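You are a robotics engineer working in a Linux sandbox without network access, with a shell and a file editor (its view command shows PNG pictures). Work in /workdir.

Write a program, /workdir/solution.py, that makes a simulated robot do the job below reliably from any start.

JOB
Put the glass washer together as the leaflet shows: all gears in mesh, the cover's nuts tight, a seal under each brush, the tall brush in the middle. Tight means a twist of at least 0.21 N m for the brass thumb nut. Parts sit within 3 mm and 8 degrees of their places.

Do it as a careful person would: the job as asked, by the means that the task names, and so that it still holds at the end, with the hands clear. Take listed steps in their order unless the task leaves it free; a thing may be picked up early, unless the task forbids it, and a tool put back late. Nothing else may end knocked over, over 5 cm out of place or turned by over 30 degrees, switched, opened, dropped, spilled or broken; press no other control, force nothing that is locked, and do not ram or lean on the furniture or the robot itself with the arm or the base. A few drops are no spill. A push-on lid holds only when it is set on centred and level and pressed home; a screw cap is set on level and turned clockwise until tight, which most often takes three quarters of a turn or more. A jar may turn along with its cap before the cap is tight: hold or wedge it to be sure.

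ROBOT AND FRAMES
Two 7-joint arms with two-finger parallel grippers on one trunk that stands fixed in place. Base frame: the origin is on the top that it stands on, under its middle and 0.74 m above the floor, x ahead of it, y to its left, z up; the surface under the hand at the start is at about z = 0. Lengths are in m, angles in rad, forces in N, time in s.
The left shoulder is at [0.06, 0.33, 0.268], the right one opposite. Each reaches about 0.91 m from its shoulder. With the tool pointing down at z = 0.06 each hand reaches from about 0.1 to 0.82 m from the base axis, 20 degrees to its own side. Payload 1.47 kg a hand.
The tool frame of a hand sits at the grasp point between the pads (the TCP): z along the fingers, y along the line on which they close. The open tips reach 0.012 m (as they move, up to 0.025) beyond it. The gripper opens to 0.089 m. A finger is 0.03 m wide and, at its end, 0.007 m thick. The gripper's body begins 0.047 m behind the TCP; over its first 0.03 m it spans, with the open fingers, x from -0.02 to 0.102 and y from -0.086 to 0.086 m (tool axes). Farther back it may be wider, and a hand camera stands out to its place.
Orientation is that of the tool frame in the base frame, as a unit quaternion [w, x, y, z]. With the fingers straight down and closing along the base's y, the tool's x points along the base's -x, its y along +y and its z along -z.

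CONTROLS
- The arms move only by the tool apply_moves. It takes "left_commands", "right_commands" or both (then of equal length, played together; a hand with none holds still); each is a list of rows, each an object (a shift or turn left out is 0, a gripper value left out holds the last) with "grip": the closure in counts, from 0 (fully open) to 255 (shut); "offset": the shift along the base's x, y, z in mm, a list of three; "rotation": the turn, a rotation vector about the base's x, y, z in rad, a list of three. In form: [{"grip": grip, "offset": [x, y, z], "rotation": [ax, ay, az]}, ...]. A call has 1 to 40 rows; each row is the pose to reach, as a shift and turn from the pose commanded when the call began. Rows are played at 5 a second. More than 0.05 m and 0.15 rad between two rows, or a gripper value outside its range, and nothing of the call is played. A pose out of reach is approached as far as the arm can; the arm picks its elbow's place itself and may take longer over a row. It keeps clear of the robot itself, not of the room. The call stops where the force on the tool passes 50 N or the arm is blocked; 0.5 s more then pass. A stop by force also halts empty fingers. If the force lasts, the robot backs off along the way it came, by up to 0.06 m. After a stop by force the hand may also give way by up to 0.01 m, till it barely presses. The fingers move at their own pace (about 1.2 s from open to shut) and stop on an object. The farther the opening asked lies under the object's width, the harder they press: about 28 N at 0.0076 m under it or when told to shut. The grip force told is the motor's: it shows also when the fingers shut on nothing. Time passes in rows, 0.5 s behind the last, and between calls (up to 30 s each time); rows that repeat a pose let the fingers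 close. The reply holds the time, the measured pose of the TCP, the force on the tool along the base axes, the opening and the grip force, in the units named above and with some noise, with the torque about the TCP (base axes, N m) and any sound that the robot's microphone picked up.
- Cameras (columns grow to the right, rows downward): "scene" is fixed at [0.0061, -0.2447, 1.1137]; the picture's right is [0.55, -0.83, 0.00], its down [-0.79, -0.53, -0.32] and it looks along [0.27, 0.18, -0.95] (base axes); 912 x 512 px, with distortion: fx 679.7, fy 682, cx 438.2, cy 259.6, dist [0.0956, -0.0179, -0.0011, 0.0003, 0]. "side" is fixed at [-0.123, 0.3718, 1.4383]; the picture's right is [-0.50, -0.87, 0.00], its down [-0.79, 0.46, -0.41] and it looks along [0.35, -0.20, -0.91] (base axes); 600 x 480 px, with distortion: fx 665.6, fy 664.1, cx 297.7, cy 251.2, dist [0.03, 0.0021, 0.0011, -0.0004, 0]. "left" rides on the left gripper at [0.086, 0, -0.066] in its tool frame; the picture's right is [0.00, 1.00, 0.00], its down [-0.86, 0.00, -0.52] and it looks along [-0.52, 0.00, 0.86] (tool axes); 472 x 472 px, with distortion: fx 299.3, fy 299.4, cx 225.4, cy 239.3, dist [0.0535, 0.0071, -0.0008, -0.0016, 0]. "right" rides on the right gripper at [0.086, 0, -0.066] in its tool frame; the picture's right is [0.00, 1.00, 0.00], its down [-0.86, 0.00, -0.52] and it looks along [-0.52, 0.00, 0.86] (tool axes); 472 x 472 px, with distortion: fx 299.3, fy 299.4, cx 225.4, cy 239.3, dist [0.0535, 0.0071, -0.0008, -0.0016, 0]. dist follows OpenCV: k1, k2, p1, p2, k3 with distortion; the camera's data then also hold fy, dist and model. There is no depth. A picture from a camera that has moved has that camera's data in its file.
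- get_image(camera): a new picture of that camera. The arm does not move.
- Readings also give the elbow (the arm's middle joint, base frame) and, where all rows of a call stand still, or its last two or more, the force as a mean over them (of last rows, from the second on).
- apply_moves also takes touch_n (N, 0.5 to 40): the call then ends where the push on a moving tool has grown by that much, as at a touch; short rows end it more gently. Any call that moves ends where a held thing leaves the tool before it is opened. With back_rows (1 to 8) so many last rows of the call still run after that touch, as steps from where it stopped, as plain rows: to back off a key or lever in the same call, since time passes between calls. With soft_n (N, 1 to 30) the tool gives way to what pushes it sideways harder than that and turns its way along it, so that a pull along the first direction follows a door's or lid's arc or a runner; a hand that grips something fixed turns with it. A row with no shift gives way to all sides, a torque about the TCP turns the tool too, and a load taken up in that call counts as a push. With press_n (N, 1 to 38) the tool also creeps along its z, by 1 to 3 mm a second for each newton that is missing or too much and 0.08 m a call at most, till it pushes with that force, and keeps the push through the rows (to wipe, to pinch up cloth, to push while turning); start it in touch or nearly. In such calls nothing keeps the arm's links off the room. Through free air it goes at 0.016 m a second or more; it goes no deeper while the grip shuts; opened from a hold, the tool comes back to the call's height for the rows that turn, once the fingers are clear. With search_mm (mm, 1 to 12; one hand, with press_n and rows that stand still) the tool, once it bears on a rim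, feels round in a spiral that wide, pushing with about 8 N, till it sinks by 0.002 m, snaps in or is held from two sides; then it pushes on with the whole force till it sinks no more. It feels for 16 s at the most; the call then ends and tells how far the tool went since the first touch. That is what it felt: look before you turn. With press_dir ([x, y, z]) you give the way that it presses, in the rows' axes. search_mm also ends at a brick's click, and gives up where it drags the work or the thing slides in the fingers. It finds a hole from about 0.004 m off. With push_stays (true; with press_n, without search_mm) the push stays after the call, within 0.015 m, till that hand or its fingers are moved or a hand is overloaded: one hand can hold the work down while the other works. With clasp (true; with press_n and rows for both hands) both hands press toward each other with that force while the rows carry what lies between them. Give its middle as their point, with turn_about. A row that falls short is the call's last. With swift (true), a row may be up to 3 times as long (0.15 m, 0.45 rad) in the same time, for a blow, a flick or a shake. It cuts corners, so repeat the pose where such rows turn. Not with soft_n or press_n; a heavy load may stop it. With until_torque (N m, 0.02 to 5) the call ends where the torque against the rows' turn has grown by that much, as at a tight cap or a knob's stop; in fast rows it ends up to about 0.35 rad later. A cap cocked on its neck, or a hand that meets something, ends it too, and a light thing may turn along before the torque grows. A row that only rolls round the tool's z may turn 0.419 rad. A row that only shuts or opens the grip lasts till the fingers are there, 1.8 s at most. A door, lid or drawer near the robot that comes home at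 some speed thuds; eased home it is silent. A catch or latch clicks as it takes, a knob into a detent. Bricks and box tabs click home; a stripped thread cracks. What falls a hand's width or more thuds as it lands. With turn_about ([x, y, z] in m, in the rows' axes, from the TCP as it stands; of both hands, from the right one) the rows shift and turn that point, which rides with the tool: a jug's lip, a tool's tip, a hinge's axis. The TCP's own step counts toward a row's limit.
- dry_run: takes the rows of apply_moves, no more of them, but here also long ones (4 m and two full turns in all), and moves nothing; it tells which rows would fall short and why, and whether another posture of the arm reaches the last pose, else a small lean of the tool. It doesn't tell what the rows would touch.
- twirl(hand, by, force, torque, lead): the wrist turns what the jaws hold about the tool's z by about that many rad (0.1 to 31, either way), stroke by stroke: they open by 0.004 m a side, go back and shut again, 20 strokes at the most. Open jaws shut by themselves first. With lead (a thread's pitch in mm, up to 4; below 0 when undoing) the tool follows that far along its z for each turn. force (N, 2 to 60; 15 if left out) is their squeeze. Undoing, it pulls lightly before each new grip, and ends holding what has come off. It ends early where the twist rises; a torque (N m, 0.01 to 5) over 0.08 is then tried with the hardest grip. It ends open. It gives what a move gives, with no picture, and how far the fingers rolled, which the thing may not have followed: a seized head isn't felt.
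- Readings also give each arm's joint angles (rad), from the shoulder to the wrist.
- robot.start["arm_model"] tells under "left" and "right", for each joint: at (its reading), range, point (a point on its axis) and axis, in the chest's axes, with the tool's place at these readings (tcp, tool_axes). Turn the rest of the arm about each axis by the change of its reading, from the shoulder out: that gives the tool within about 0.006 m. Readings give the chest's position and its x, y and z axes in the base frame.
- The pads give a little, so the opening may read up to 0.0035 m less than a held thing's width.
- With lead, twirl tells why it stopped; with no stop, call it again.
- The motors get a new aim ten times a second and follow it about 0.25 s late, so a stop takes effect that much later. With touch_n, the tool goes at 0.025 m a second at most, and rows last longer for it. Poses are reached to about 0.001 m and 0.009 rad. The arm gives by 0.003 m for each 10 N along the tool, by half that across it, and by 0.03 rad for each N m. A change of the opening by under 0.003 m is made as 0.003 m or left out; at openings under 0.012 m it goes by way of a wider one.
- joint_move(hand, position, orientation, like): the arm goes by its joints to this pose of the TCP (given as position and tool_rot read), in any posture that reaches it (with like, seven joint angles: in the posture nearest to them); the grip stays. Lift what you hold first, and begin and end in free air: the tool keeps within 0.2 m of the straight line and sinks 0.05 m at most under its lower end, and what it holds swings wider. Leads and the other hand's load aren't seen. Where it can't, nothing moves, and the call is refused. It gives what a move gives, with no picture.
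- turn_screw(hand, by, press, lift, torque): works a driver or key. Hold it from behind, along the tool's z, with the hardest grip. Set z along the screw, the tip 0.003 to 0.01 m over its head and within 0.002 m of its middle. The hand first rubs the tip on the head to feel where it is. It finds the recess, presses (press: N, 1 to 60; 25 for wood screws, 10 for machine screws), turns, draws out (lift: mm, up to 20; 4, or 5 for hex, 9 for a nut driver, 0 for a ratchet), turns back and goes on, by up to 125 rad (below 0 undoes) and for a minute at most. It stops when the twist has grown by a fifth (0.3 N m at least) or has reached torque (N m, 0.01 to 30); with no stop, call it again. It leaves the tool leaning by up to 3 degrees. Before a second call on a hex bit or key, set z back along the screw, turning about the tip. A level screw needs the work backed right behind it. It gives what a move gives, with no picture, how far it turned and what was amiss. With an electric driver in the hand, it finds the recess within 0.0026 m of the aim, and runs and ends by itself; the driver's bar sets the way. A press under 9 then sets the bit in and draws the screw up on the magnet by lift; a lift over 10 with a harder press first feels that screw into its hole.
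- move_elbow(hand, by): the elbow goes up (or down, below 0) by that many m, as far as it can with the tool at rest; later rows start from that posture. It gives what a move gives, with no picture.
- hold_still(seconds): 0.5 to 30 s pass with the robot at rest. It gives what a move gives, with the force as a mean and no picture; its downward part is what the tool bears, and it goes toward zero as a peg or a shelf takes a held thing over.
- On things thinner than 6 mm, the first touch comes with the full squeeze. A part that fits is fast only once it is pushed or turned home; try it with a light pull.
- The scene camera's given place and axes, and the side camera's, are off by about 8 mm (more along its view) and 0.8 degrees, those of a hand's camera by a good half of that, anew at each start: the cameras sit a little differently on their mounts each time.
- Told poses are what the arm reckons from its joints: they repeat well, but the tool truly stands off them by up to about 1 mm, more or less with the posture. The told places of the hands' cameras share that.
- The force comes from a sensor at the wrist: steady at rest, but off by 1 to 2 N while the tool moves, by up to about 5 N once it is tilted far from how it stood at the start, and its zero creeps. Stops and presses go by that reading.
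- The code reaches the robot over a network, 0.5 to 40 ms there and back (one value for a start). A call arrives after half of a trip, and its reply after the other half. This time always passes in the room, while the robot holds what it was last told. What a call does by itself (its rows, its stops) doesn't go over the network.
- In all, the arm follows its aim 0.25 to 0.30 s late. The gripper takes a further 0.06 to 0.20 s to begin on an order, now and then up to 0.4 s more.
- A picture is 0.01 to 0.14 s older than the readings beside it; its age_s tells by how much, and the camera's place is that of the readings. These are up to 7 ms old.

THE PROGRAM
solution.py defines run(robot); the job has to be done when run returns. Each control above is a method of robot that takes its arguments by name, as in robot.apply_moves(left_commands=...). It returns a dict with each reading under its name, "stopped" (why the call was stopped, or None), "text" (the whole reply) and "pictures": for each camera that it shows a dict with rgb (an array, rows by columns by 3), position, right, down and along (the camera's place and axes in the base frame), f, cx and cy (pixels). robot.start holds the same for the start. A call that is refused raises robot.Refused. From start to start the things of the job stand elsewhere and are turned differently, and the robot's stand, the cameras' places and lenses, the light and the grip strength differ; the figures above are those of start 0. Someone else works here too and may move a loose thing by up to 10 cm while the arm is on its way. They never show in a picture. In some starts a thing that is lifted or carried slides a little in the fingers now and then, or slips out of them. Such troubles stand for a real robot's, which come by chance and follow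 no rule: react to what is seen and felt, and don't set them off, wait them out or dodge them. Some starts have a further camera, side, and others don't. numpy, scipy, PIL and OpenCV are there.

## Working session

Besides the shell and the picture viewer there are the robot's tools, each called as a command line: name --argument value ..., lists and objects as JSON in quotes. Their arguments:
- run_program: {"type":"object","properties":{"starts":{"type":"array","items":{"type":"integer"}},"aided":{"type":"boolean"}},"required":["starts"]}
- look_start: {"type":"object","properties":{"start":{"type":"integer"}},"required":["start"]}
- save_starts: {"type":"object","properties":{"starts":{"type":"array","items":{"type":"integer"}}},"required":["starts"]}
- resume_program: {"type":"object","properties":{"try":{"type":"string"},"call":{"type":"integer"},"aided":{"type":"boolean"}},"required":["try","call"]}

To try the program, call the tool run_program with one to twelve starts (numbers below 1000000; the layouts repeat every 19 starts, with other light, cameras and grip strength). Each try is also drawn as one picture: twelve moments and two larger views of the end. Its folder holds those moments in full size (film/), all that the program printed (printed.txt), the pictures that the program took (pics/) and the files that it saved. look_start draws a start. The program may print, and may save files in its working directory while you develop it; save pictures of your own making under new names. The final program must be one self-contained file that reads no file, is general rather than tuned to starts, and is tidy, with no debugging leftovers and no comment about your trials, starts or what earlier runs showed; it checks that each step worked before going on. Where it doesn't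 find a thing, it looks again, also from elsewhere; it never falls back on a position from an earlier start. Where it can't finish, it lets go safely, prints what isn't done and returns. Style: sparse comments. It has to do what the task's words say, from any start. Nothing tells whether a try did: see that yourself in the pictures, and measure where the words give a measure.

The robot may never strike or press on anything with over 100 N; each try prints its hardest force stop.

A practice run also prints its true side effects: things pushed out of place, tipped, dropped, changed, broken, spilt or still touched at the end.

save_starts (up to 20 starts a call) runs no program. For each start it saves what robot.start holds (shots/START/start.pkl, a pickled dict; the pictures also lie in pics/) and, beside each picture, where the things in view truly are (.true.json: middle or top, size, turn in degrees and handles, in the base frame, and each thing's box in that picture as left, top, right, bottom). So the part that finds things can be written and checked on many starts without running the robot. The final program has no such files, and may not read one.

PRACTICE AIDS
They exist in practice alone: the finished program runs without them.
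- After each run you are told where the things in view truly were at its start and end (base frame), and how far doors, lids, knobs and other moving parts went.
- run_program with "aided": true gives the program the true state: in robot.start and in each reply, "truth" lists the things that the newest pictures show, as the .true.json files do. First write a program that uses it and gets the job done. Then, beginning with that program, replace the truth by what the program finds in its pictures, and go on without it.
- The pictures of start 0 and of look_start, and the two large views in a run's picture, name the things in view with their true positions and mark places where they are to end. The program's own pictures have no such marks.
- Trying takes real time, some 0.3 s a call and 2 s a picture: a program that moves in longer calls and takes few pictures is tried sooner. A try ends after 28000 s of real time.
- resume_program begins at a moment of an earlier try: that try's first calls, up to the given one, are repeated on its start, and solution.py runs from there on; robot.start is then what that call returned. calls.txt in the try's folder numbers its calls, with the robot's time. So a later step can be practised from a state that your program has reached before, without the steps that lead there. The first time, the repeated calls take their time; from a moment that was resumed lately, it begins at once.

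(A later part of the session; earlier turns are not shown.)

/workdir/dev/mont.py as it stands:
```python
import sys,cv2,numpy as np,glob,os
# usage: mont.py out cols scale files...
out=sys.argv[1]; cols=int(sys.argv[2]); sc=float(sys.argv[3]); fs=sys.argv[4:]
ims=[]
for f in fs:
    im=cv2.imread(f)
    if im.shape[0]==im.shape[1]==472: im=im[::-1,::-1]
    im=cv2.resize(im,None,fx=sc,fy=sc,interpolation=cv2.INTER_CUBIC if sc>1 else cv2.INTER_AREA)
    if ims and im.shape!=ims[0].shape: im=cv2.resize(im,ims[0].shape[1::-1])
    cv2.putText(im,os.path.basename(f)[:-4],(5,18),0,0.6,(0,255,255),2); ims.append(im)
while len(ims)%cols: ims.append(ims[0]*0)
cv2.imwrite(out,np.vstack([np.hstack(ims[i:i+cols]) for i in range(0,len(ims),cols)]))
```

```bash
cd /workdir; grep -v " lift \| above \| down " runs/005_start0/printed.txt | cut -c1-330 | head -70; P=runs/005_start0/pics; python3 dev/mont.py /tmp/a.png 6 0.6 $(ls $P/*_{right,left}.png | sort | tail -n +3 | head -30)
```

```text
l 8.3 to [400.1 129.4 330.1] yaw 90.1 gap 88.9 0.0 F [-0.4  0.2  0.5] [0.09 0.   0.09]  
l 15.7 to [379.8 330.4 299.7] yaw 90.1 gap 88.9 0.0 F [0. 0. 0.] [ 0.   -0.01  0.  ]  
r 26.1 grip [ 319.1 -382.9   31.4] yaw 313.3 gap 46.1 27.6 F [-0.2 -0.2  0. ] [ 0.03 -0.01  0.  ]  {'left_mean force': [0.07, -0.02, 0.02], 'right_mean force': [-0.01, -0.24, 0.08]}
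r 39.1 insert want 76.7 [186.4  24.3  76.2] yaw 173.1 gap 46.1 27.6 F [ 0.3 -0.1  0.5] [-0.01  0.05  0.  ] stopped in row 9 (right hand): the force on the tool changed by as much as was asked; the commanded pose now lies on the row's line, as far along as the tool got {'stopped in row 9 (right hand)': "the force on the tool chan
r 40.7 rel [187.9  24.   75.8] yaw 172.8 gap 55.1 0.1 F [ 2.5 -0.6 -1.3] [ 0.02 -0.06 -0.1 ]  {'left_mean force': [0.1, -0.03, 0.0], 'right_mean force': [2.29, -0.94, -0.78]}
r 50.3 grip [ 324.3 -196.9   79.4] yaw 178.1 gap 14.0 27.6 F [0.  0.1 0. ] [-0.02  0.01  0.01]  {'left_mean force': [0.13, -0.04, 0.02], 'right_mean force': [-0.1, -0.07, -0.03]}
r 65.7 insert want 125.7 [234.6  18.3 124.3] yaw 398.4 gap 14.0 27.6 F [-1.9 -2.4  4.6] [-0.11 -0.02 -0.01]  
r 67.8 rel [234.6  18.2 124.2] yaw 398.4 gap 23.8 0.1 F [ 0.1 -0.2 -0.1] [0.03 0.01 0.  ]  {'left_mean force': [0.11, -0.09, 0.07], 'right_mean force': [0.08, -0.27, 0.13]}
r 81.3 grip [ 321.5 -289.7   80. ] yaw 177.8 gap 14.0 27.5 F [-0.2 -0.3  0. ] [ 0.05 -0.03  0.  ]  {'left_mean force': [0.06, -0.09, 0.07], 'right_mean force': [-0.02, -0.22, 0.0]}
r 95.6 insert want 125.7 [280.2  54.1 124.8] yaw 353.0 gap 14.0 27.5 F [-0.3 -0.3  0.5] [ 0.02 -0.02  0.  ] stopped in row 13 (right hand): the force on the tool changed by as much as was asked; the commanded pose now lies on the row's line, as far along as the tool got {'stopped in row 13 (right hand)': "the force on the tool c
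r 97.0 rel [280.2  54.1 124.7] yaw 353.0 gap 23.8 0.0 F [0.2 0.  0.1] [-0.01  0.04  0.  ]  {'left_mean force': [0.01, -0.09, 0.02], 'right_mean force': [-0.02, -0.23, 0.0]}
r 109.4 grip [ 234.4 -193.9   80. ] yaw 177.9 gap 14.0 27.5 F [ 0.  -0.1 -0.1] [ 0.01 -0.01  0.01]  {'left_mean force': [-0.01, -0.14, 0.02], 'right_mean force': [-0.1, -0.17, 0.17]}
r 122.8 insert want 125.7 [316.1   8.4 124.7] yaw 307.7 gap 14.0 28.0 F [-0.2 -0.5  0.9] [0.03 0.05 0.01] stopped in row 13 (right hand): the force on the tool changed by as much as was asked; the commanded pose now lies on the row's line, as far along as the tool got {'stopped in row 13 (right hand)': "the force on the tool cha
r 124.2 rel [316.1   8.4 124.6] yaw 307.7 gap 23.8 0.0 F [ 0.1 -0.3  0.4] [0.02 0.02 0.  ]  {'left_mean force': [0.01, -0.21, 0.02], 'right_mean force': [-0.09, -0.19, 0.24]}
r 135.6 grip [ 231.9 -287.2   79.5] yaw 178.1 gap 14.0 28.5 F [-0.1 -0.2  0. ] [-0.01 -0.03  0.  ]  {'left_mean force': [-0.04, -0.34, 0.15], 'right_mean force': [-0.05, -0.3, 0.01]}
r 140.7  [ 234.4 -284.8  201.2] yaw 180.2 gap 14.0 27.8 F [-0.1 -0.3 -0.5] [0.03 0.   0.  ] stopped in row 2 (right hand): the arm was blocked (forearm on something outside); the commanded pose is now the measured one {'the right forearm leant on something, up to 51 N': '', 'hardest press of base, trunk or arm so far': '50 N', '
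r 151.0 insert want 125.7 [325.5  89.1 122.4] yaw 397.9 gap 0.0 22.7 F [-0.1 -0.3 -0.3] [0.02 0.   0.  ]  {'hardest press of base, trunk or arm so far': '50 N', 'stops so far': 1}
r 152.6 rel [325.5  89.1 122.4] yaw 397.9 gap 24.1 0.0 F [-0.2 -0.2 -0.1] [ 0.02 -0.03  0.  ]  {'left_mean force': [-0.11, -0.2, 0.39], 'right_mean force': [-0.14, -0.23, -0.02], 'hardest press of base, trunk or arm so far': '50 N', 'stops so far': 1}
r 160.3  [ 258.9 -233.7  201.1] yaw 246.4 gap 28.1 0.1 F [ 0.1 -0.5 -1.1] [ 0.05  0.01 -0.01] stopped in row 21 (right hand): the arm was blocked (forearm on something outside); the commanded pose is now the measured one {'the right forearm leant on something, up to 109 N': '', 'hardest press of base, trunk or arm so far': '104 
r 162.1  [ 256.9 -228.9  202.7] yaw 246.9 gap 28.1 0.1 F [0.7 0.6 0.5] [-0.06  0.1   0.02] stopped in row 2 (right hand): the arm was blocked (forearm on something outside); the commanded pose is now the measured one {'the right forearm leant on something, up to 121 N': '', 'hardest press of base, trunk or arm so far': '114 N', 
r 166.3 grip [ 254.9 -237.7  195.2] yaw 241.8 gap 0.0 22.5 F [ 0.   0.  -0.3] [0.   0.   0.01]  {'left_mean force': [-0.28, -0.5, 0.34], 'right_mean force': [-0.14, -0.19, -0.09], 'hardest press of base, trunk or arm so far': '126 N', 'stops so far': 4}
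r 179.4 insert want 125.7 [244.2  99.2 123. ] yaw 307.9 gap 0.0 22.8 F [-0.2 -0.3 -0.2] [ 0.02 -0.02  0.01]  {'hardest press of base, trunk or arm so far': '126 N', 'stops so far': 4}
r 181.2 rel [244.1  99.2 123. ] yaw 307.9 gap 24.1 0.1 F [-0.2  0.1  0. ] [-0.02 -0.03  0.01]  {'left_mean force': [-0.28, -0.57, 0.53], 'right_mean force': [-0.2, -0.13, 0.03], 'hardest press of base, trunk or arm so far': '126 N', 'stops so far': 4}
l 195.1 grip [386.3 337.6  36. ] yaw 95.1 gap 38.2 27.8 F [-1.3 -0.9  0.6] [ 0.17 -0.15  0.03]  {'left_mean force': [-0.47, -0.43, 1.05], 'right_mean force': [-0.18, -0.03, 0.05], 'hardest press of base, trunk or arm so far': '126 N', 'stops so far': 4}
l 206.1 insert want 98.5 [280.4  53.9 147. ] yaw 83.0 gap 38.2 27.4 F [-0.4  0.  -1.5] [-0.01 -0.04  0.  ] stopped in row 10 (left hand): the force on the tool changed by as much as was asked; the commanded pose now lies on the row's line, as far along as the tool got {'hardest press of base, trunk or arm so far': '126 N', 'stop
l 207.5 rel [280.4  54.  146.9] yaw 83.0 gap 47.5 0.1 F [-0.2 -0.1  0.4] [ 0.02 -0.03  0.  ]  {'left_mean force': [-0.19, -0.04, 0.13], 'right_mean force': [-0.19, -0.09, 0.09], 'hardest press of base, trunk or arm so far': '126 N', 'stops so far': 4}
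r 220.9 grip [ 462.7 -265.3   34.7] yaw 130.1 gap 28.1 27.8 F [ 0.  -0.3  0.3] [0.05 0.   0.  ]  {'left_mean force': [-0.12, -0.22, 0.37], 'right_mean force': [-0.13, -0.14, 0.21], 'hardest press of base, trunk or arm so far': '126 N', 'stops so far': 4}
r 231.7 insert want 101.6 [385.4  43.2 127.7] yaw 200.3 gap 28.1 28.0 F [-0.1 -1.6  6.4] [0.1  0.14 0.04] stopped in row 3 (right hand): the force on the tool changed by as much as was asked; the commanded pose now lies on the row's line, as far along as the tool got {'hardest press of base, trunk or arm so far': '126 N', 'stops
r 258.4 twirl [397.1  35.  111.2] yaw 370.0 gap 0.0 22.3 F [-0.3  0.  -0.1] [-0.01 -0.05  0.  ] the grip shut on nothing {'left_mean force': [-0.18, -0.4, 0.32], 'right_mean force': [-0.07, -0.1, 0.01], 'hardest press of base, trunk or arm so far': '126 N', 'stops so far': 4, 'fingers rolled': 2.793, 'strokes': 2}
time: 258.4
left_position: [0.3798, 0.3299, 0.2999]
left_tool_rot: [0.001, -0.703, 0.711, 0.002]
left_contact_force: [-0.1, -0.3, 0.3]
left_mean force: [-0.18, -0.4, 0.32]
left_ft_torque: [0.05, -0.02, 0.01]
left_finger_gap: 0.0475
left_grip_force: 0.1
left_joint angles: [0.195, -0.552, -0.15, 2.334, -0.084, 1.358, -1.496]
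left_elbow: [-0.0459, 0.3592, 0.5449]
right_position: [0.3971, 0.035, 0.1112]
right_tool_rot: [0.004, -0.087, 0.996, 0.001]
right_contact_force: [-0.3, 0.0, -0.1]
right_mean force: [-0.07, -0.1, 0.01]
right_ft_torque: [-0.01, -0.05, 0.0]
right_finger_gap: 0.0
right_grip_force: 22.3
right_joint angles: [2.051, 1.08, -1.536, 2.014, 1.136, 1.33, 3.063]
right_elbow: [-0.0131, -0.0758, 0.4039]
chest position: [-0.0001, 0.0001, 0.268]
chest axes: [[1.0, 0.0, 0.0], [0.0, 1.0, 0.0], [0.0, 0.0, 1.0]]
hardest press of base, trunk or arm so far: 126 N
stops so far: 4
fingers rolled: 2.793
strokes: 2
stopped: the grip shut on nothing
r 260.5 twirl [397.1  35.  111.2] yaw 370.0 gap 0.0 23.1 F [ 0.   0.  -0.1] [-0.01  0.    0.  ] the jaws are shut, and hold nothing {'left_mean force': [-0.21, -0.41, 0.34], 'right_mean force': [-0.07, -0.1, 0.02], 'hardest press of base, trunk or arm so far': '126 N', 'stops so far': 4, 'fingers rolled': 0.0, 'strokes': 0}
r 262.6 twirl [397.1  35.  111.2] yaw 370.0 gap 0.0 22.9 F [-0.1 -0.1  0.1] [ 0.   -0.01  0.  ] the jaws are shut, and hold nothing {'left_mean force': [-0.2, -0.42, 0.33], 'right_mean force': [0.02, -0.05, 0.08], 'hardest press of base, trunk or arm so far': '126 N', 'stops so far': 4, 'fingers rolled': 0.0, 'strokes': 0}
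r 264.7 twirl [397.1  35.  111.2] yaw 370.0 gap 0.0 23.1 F [-0.1 -0.1  0.1] [ 0.   -0.01  0.  ] the jaws are shut, and hold nothing {'left_mean force': [-0.19, -0.42, 0.33], 'right_mean force': [0.0, -0.05, 0.08], 'hardest press of base, trunk or arm so far': '126 N', 'stops so far': 4, 'fingers rolled': 0.0, 'strokes': 0}
r 265.5  [397.4  35.5 124.9] yaw 370.0 gap 0.0 22.2 F [-0.1  0.1  0. ] [-0.03 -0.02 -0.01]  {'right hand out of reach, approached as far as the arm can': "row 1 (row 1: the arm would meet the robot's body; short by 0.016 m and 0.0 rad)", 'hardest press of base, trunk or arm so far': '126 N', 'stops so far': 4}
r 266.4  [397.5  35.4 124.8] yaw 370.0 gap 0.0 23.0 F [0.  0.  0.2] [-0.02  0.01  0.  ]  {'right hand out of reach, approached as far as the arm can': "row 1 (row 1: the arm would meet the robot's body; short by 0.037 m and 0.0 rad)", 'hardest press of base, trunk or arm so far': '126 N', 'stops so far': 4}
r 267.6  [397.5  35.4 124.8] yaw 370.0 gap 38.9 0.1 F [ 0.1 -0.1 -0.1] [0.   0.02 0.  ]  {'right hand out of reach, approached as far as the arm can': "row 1 (row 1: the arm would meet the robot's body; short by 0.035 m and 0.087 rad)", 'hardest press of base, trunk or arm so far': '126 N', 'stops so far': 4}
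r 268.4  [397.5  35.4 124.7] yaw 370.0 gap 38.9 0.2 F [ 0.2  0.  -0.1] [-0.02  0.03  0.01]  {'right hand out of reach, approached as far as the arm can': "row 1 (row 1: the arm would meet the robot's body; short by 0.04 m and 0.105 rad)", 'hardest press of base, trunk or arm so far': '126 N', 'stops so far': 4}
r 270.9 grip [397.5  35.4 124.7] yaw 370.0 gap 0.0 22.7 F [ 0.1 -0.2  0.2] [0.01 0.01 0.  ]  {'left_mean force': [-0.14, -0.45, 0.32], 'right_mean force': [0.0, -0.18, 0.01], 'hardest press of base, trunk or arm so far': '126 N', 'stops so far': 4}
r 275.2  [398.3  35.2 199.6] yaw 369.5 gap 0.0 22.4 F [0.  0.1 0. ] [-0.02 -0.01  0.01]  {'right hand out of reach, approached as far as the arm can': "row 1 (row 1: the arm would meet the robot's body; short by 0.008 m and 0.14 rad)", 'hardest press of base, trunk or arm so far': '126 N', 'stops so far': '5, the hardest at 68 N
r 276.8  [398.1  35.3 199.4] yaw 369.5 gap 0.0 22.5 F [-0.3 -0.2  0.3] [ 0.01 -0.04  0.01]  {'right hand out of reach, approached as far as the arm can': "row 1 (row 1: the arm would meet the robot's body; short by 0.009 m and 0.14 rad)", 'hardest press of base, trunk or arm so far': '126 N', 'stops so far': '5, the hardest at 6
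Traceback (most recent call last):
```

View /tmp/a.png

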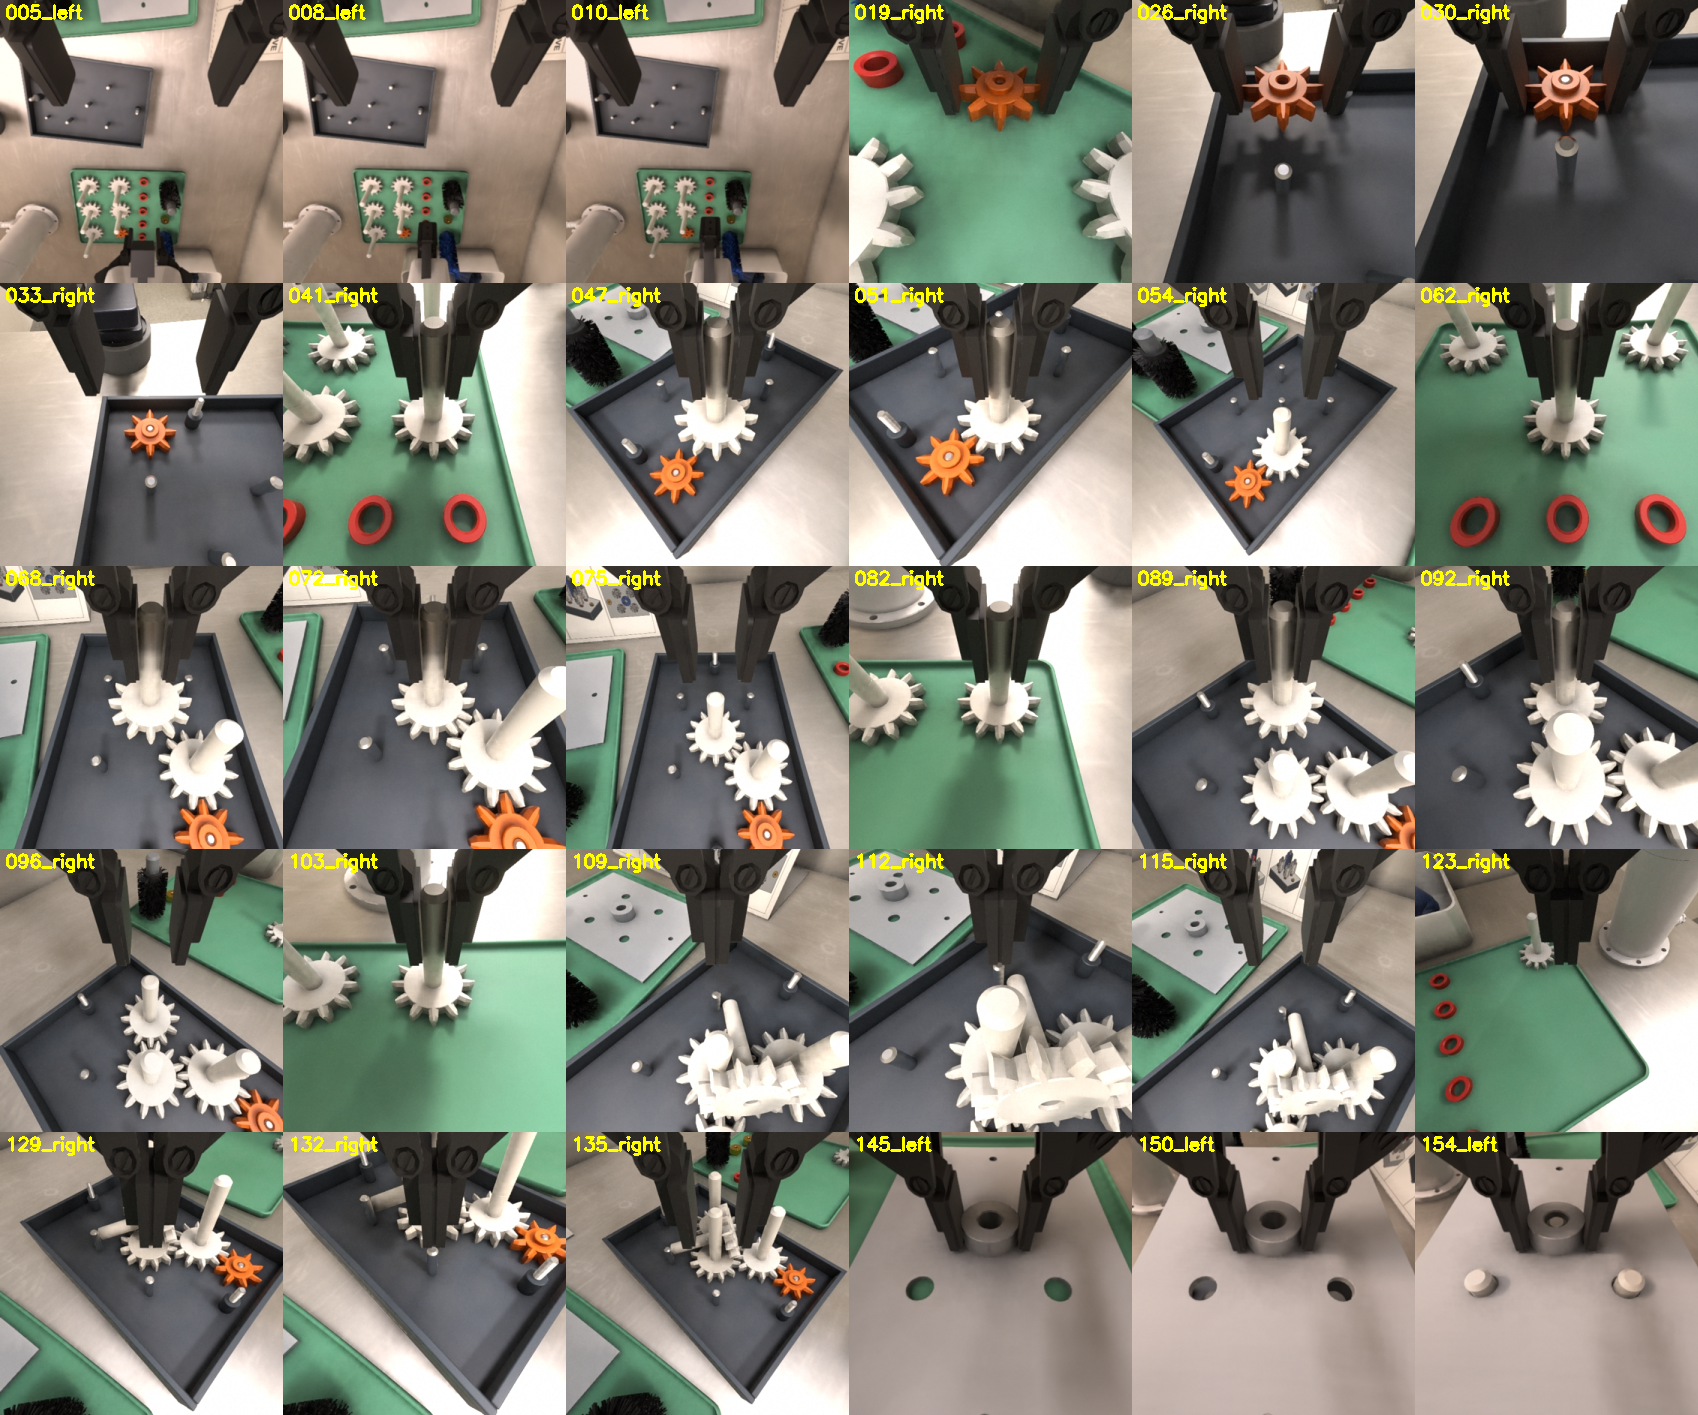

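View /workdir/runs/005_start0/film.png

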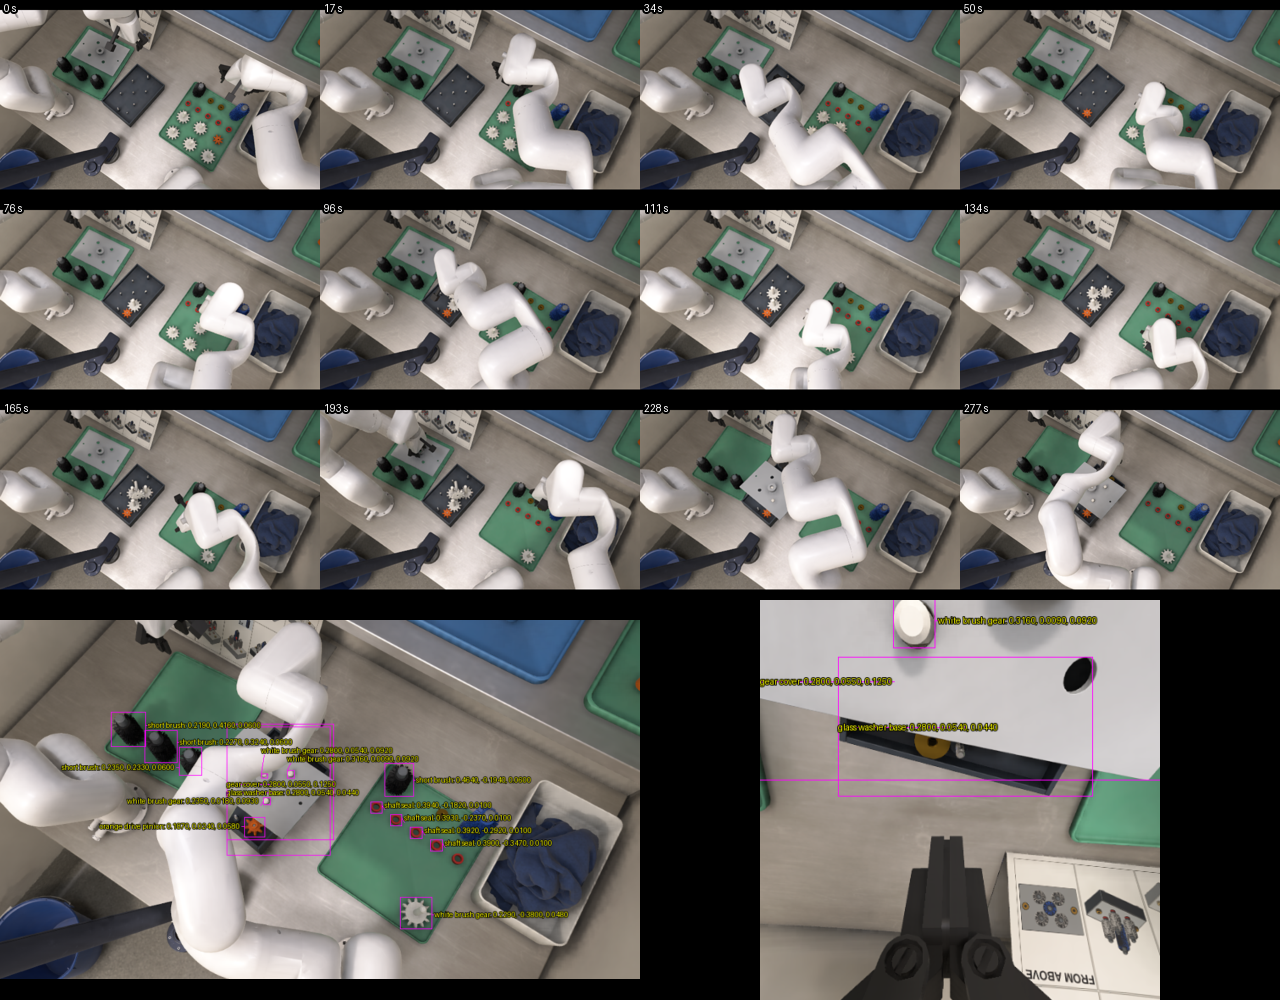

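```bash
cd /workdir && ls -la . dev runs runs/005_start0 | head -100 && cat dev/meas.py
```

```text
.:
total 40
drwxr-xr-x  7 agent agent 4096 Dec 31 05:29 .
drwxr-xr-x 22 root  root  4096 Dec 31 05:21 ..
drwxr-xr-x  2 agent agent 4096 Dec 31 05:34 dev
drwxr-xr-x  2 agent agent 4096 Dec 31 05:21 pics
drwxr-xr-x  6 agent agent 4096 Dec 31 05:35 runs
drwxr-xr-x 21 agent agent 4096 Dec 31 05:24 shots
-rw-r--r--  1 agent agent 4566 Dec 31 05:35 solution.py
drwxr-xr-x  3 agent agent 4096 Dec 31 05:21 start0

dev:
total 44
drwxr-xr-x 2 agent agent 4096 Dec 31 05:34 .
drwxr-xr-x 7 agent agent 4096 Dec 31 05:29 ..
-rw-r--r-- 1 agent agent 1661 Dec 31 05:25 lib0.py
-rw-r--r-- 1 agent agent 7355 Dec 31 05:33 meas.py
-rw-r--r-- 1 agent agent  642 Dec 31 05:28 mont.py
-rw-r--r-- 1 agent agent  880 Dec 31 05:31 t1.py
-rw-r--r-- 1 agent agent 2032 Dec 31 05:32 t2.py
-rw-r--r-- 1 agent agent  738 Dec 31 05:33 t3.py
-rw-r--r-- 1 agent agent 2242 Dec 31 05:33 t4.py
-rw-r--r-- 1 agent agent 2199 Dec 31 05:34 t5.py

runs:
total 24
drwxr-xr-x 6 agent agent 4096 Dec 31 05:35 .
drwxr-xr-x 7 agent agent 4096 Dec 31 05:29 ..
drwxr-xr-x 3 agent agent 4096 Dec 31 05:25 002_start6
drwxr-xr-x 4 agent agent 4096 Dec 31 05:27 003_start0
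drwxr-xr-x 4 agent agent 4096 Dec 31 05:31 004_start0
drwxr-xr-x 4 agent agent 4096 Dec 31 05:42 005_start0

runs/005_start0:
total 28360
drwxr-xr-x 4 agent agent     4096 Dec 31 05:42 .
drwxr-xr-x 6 agent agent     4096 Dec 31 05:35 ..
-rw-r--r-- 1 agent agent     3753 Jan  1  1970 calls.txt
drwxr-xr-x 2 agent agent     4096 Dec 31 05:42 film
-rw-r--r-- 1 agent agent  1511656 Jan  1  1970 film.png
-rw-r--r-- 1 agent agent 27469027 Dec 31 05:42 log.pkl
drwxr-xr-x 2 agent agent     4096 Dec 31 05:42 pics
-rw-r--r-- 1 agent agent    19365 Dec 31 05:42 printed.txt
-rw-r--r-- 1 agent agent     4566 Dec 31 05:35 solution.py
import numpy as np, cv2, pickle
from scipy.spatial.transform import Rotation as Rot
from scipy.optimize import least_squares
np.set_printoptions(precision=2,suppress=True,linewidth=170)
def pose(R=np.eye(3),p=(0,0,0)):
    T=np.eye(4);T[:3,:3]=R;T[:3,3]=p;return T
def twist(v): return pose(Rot.from_rotvec(np.array(v[3:6])/1000).as_matrix(),v[:3])
def flat(x,y,z,a): return pose(Rot.from_rotvec([0,0,np.radians(a)]).as_matrix(),(x,y,z))
def ap(T,X): return np.asarray(X)@T[:3,:3].T+T[:3,3]
s=0.5172;c=np.sqrt(1-s*s)
MOUNT=pose(np.array([[0,1,0],[-c,0,-s],[-s,0,c]]).T,(86.4,0,-66))
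class View:
    def __init__(v,pic,r=None,h=None):
        v.pic=pic; v.rgb=pic['rgb'].astype(np.float32); v.r=r
        v.told=pose(Rot.from_matrix(np.stack([pic['right'],pic['down'],pic['along']],1)).as_matrix(),1000*np.array(pic['position']))
        v.T=v.told
        if r:
            q=r[h+'_tool_rot']; v.tool=pose(Rot.from_quat(q[1:]+q[:1]).as_matrix(),1000*np.array(r[h+'_position'])); v.gap=1000*r[h+'_finger_gap']
    def project(v,X,T=None):
        T=v.T if T is None else T; p=v.pic
        C=(np.asarray(X,float)-T[:3,3])@T[:3,:3]; z=np.maximum(C[...,2],1); x=C[...,0]/z;y=C[...,1]/z
        k1,k2,p1,p2,k3=p['dist']; r=np.minimum(x*x+y*y,4); g=1+r*(k1+r*(k2+r*k3))
        return np.stack([p['f']*(x*g+2*p1*x*y+p2*(r+2*x*x))+p['cx'],p['fy']*(y*g+p1*(r+2*y*y)+2*p2*x*y)+p['cy']],-1)
    def ray(v,px):
        p=v.pic;K=np.array([[p['f'],0,p['cx']],[0,p['fy'],p['cy']],[0,0,1]])
        u=cv2.undistortPoints(np.array(px,float).reshape(-1,1,2),K,np.array(p['dist'],float)).reshape(-1,2)
        return np.c_[u,np.ones(len(u))]@v.T[:3,:3].T
    def at(v,px,z):
        d=v.ray(px);o=v.T[:3,3];return o+d*((z-o[2])/d[:,2])[:,None]
    def ortho(v,T,half,res):
        g=np.arange(-half,half+res/2,res);X,Y=np.meshgrid(g,-g)
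        px=v.project(ap(T,np.stack([X,Y,0*X],-1))).astype(np.float32)
        return cv2.remap(v.pic['rgb'],px[...,0],px[...,1],cv2.INTER_CUBIC)
def rings(*rz,n=36,c=(0,0)):
    a=np.arange(n)*2*np.pi/n
    return np.vstack([np.c_[c[0]+r*np.cos(a),c[1]+r*np.sin(a),np.full(n,z)] for r,z in rz])
def outline(px,step=1.5):
    h=cv2.convexHull(px.astype(np.float32),returnPoints=False)[:,0]; j=np.roll(h,-1)
    d=px[j]-px[h];L=np.linalg.norm(d,axis=1);S=np.r_[0,np.cumsum(L)]
    u=np.arange(0,min(S[-1],1e5),step);k=np.searchsorted(S,u,'right')-1
    n=np.c_[d[k,1],-d[k,0]]/L[k,None]
    return h[k],j[k],((u-S[k])/L[k])[:,None],n
CH={'bright':(.33,.34,.33),'dark':(-.33,-.34,-.33),'red':(1,-1,0),'unred':(-1,1,0),'brass':(1,0,-1),'any':None,'log':(.33,.34,.33)}
def edges(v,p,n,ch,reach,thr=4):
    u=np.arange(-reach-1,reach+1.01,.25); q=(p[:,None]+n[:,None]*u[None,:,None]).astype(np.float32)
    pr=cv2.remap(v.rgb,q[...,0],q[...,1],cv2.INTER_CUBIC,borderMode=cv2.BORDER_REPLICATE)
    if ch in('red','unred','brass'): pr=pr*250/(pr.sum(2,keepdims=True)+30)
    if ch=='log': pr=80*np.log(np.maximum(pr,0)+10)
    g=pr[:,:-6]-pr[:,6:]; u=u[3:-3]
    g=np.linalg.norm(g,axis=2)/1.7 if CH[ch] is None else g@np.array(CH[ch])
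    k=np.argmax(g*np.exp(-.5*(u/reach/1.2)**2),1); i=np.arange(len(k))
    for _ in range(3):
        k=np.clip(k,1,len(u)-2); k=k+(g[i,k+1]>g[i,k])-1*(g[i,k-1]>g[i,k])
    ok=(k>0)&(k<len(u)-1); k=np.clip(k,1,len(u)-2)
    a,b,c=g[i,k-1],g[i,k],g[i,k+1]; off=u[k]+.25*np.clip(.5*(a-c)/np.minimum(a-2*b+c,-1e-6),-1,1)
    ok&=(b>thr)&(p.min(1)>3)&(p.max(1)<468)
    return off,ok
def finger_zone(p): return (p[:,1]>285)&((p[:,0]<150)|(p[:,0]>325))
def fit(model,x0,sig,views,reaches=(5,3,2,1.5),verbose=True,skip=finger_zone):
    # model(x)-> list over views of (T,[(cloud,channel,[filter])])
    x=np.array(x0,float);x0=x.copy();sig=np.array(sig,float)
    for reach in reaches:
        obs=[]
        for v,(T,pcs) in zip(views,model(x)):
            I,J,U,N,M,K=[],[],[],[],[],[];o=0
            for k,pc in enumerate(pcs):
                px=v.project(pc[0],T);i,j,t,n=outline(px)
                if len(i):
                    X=pc[0][i]*(1-t)+pc[0][j]*t;p=v.project(X,T);keep=(p.min(1)>3)&(p.max(1)<468)&~skip(p)
                    if len(pc)>2: keep&=pc[2](X,p,n,i,j)
                    if keep.any():
                        i,j,t,n,p=i[keep],j[keep],t[keep],n[keep],p[keep]
                        off,ok=edges(v,p,n,pc[1],reach)
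                        I.append(i[ok]+o);J.append(j[ok]+o);U.append(t[ok]);N.append(n[ok]);M.append((p+n*off[:,None])[ok]);K.append(np.full(ok.sum(),k))
                o+=len(px)
            obs.append([np.concatenate(a) for a in (I,J,U,N,M,K)] if I else None)
        def res(x,split=False):
            out=[]
            for v,(T,pcs),o in zip(views,model(x),obs):
                if o is None: out.append(np.zeros(0));continue
                i,j,t,n,m,_=o;X=np.vstack([p[0] for p in pcs]);out.append(((v.project(X[i]*(1-t)+X[j]*t,T)-m)*n).sum(1))
            return out if split else np.concatenate(out)
        for it in range(2):
            r=res(x);Jm=np.stack([(res(x+1e-3*e)-r)/1e-3 for e in np.eye(len(x))],1);dx=0*x
            for _ in range(8):
                w=1/(1+((r+Jm@dx)/(reach/4))**2)
                dx=-np.linalg.solve(Jm.T@(Jm*w[:,None])+np.diag(sig**-2.),Jm.T@(w*r)+(x-x0)/sig**2)
            x=x+dx
    rs=res(x,True)
    if verbose: print('n',[len(r) for r in rs],'mad',np.array([1.48*np.median(abs(r)) if len(r) else 0 for r in rs]))
    fit.obs=obs
    return x
def draw(model,x,views,idx,out='/tmp/a.png',S=2,cols=2,crop=None):
    ims=[];m=model(x)
    for k in idx:
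        v=views[k];T,pcs=m[k];im=cv2.resize(v.pic['rgb'][:,:,::-1],None,fx=S,fy=S,interpolation=cv2.INTER_CUBIC)
        for pc in pcs:
            i,j,t,n=outline(v.project(pc[0],T),2);p=v.project(pc[0][i]*(1-t)+pc[0][j]*t,T)
            for q in p: cv2.circle(im,tuple(int(a) for a in (q+.5)*S),1 if S>2 else 0,(0,255,255) if 0 else (255,0,255),-1)
        if crop:
            c=v.project(np.vstack([p[0] for p in pcs]),T);c=(c.min(0)+c.max(0))/2*S;im=cv2.getRectSubPix(im,(crop,crop),tuple(float(a) for a in np.clip(c,0,472*S-1)))
        ims.append(im[::-1,::-1])
    while len(ims)%cols: ims.append(ims[0]*0)
    cv2.imwrite(out,np.vstack([np.hstack(ims[i:i+cols]) for i in range(0,len(ims),cols)]))
def load(f,tag,h=None): return [View(p,r,hh) for t,hh,p,r in pickle.load(open(f,'rb')) if t in tag.split() and h in(None,hh)]
def tipz(gap): return 12.14-42.04+np.sqrt(55**2-(gap/2-9)**2)
def plate(w,y0,y1,z0,z1,c): return np.array([(s*x,y,z) for s in(-1,1) for y in(y0,y1) for x,z in((w,z0),(w,z1-c),(w-c,z1))])
def inside(poly,p,m=0):
    h=cv2.convexHull(poly.astype(np.float32))[:,0];d=np.roll(h,-1,0)-h;n=np.c_[d[:,1],-d[:,0]]/np.linalg.norm(d,axis=1)[:,None]
    return ((p[:,None]-h[None])*n[None]).sum(2).max(1)<m
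def fingers(v,Tc,Tt,g):
    pw,py,pz,bw,by,bz=g;out=[];t=tipz(v.gap);h=v.gap/2;Ti=np.linalg.inv(Tt)
    for s in(-1,1):
        pad=ap(Tt,plate(pw,s*(h+py),s*(h+2),t-50,t+pz,2));back=ap(Tt,plate(bw,s*(h+2),s*(h+by),t-50,t+bz,2))
        def fp(X,p,n,i,j,back=back):
            X=ap(Ti,X);return ~inside(v.project(back,Tc),p,2)&(X[:,2]>t-46)&((X[:,2]<t-5)|(abs(X[:,0])<11))&(v.gap>20)
        def fb(X,p,n,i,j,pad=pad):
            X=ap(Ti,X);return ~inside(v.project(pad,Tc),p,2)&(X[:,2]>t-13)&((X[:,2]<t-4)|(abs(X[:,1])<h+by-.8))
        out+=[(pad,'dark',fp),(back,'dark',fb)]
    return out
noskip=lambda p:np.zeros(len(p),bool)
```

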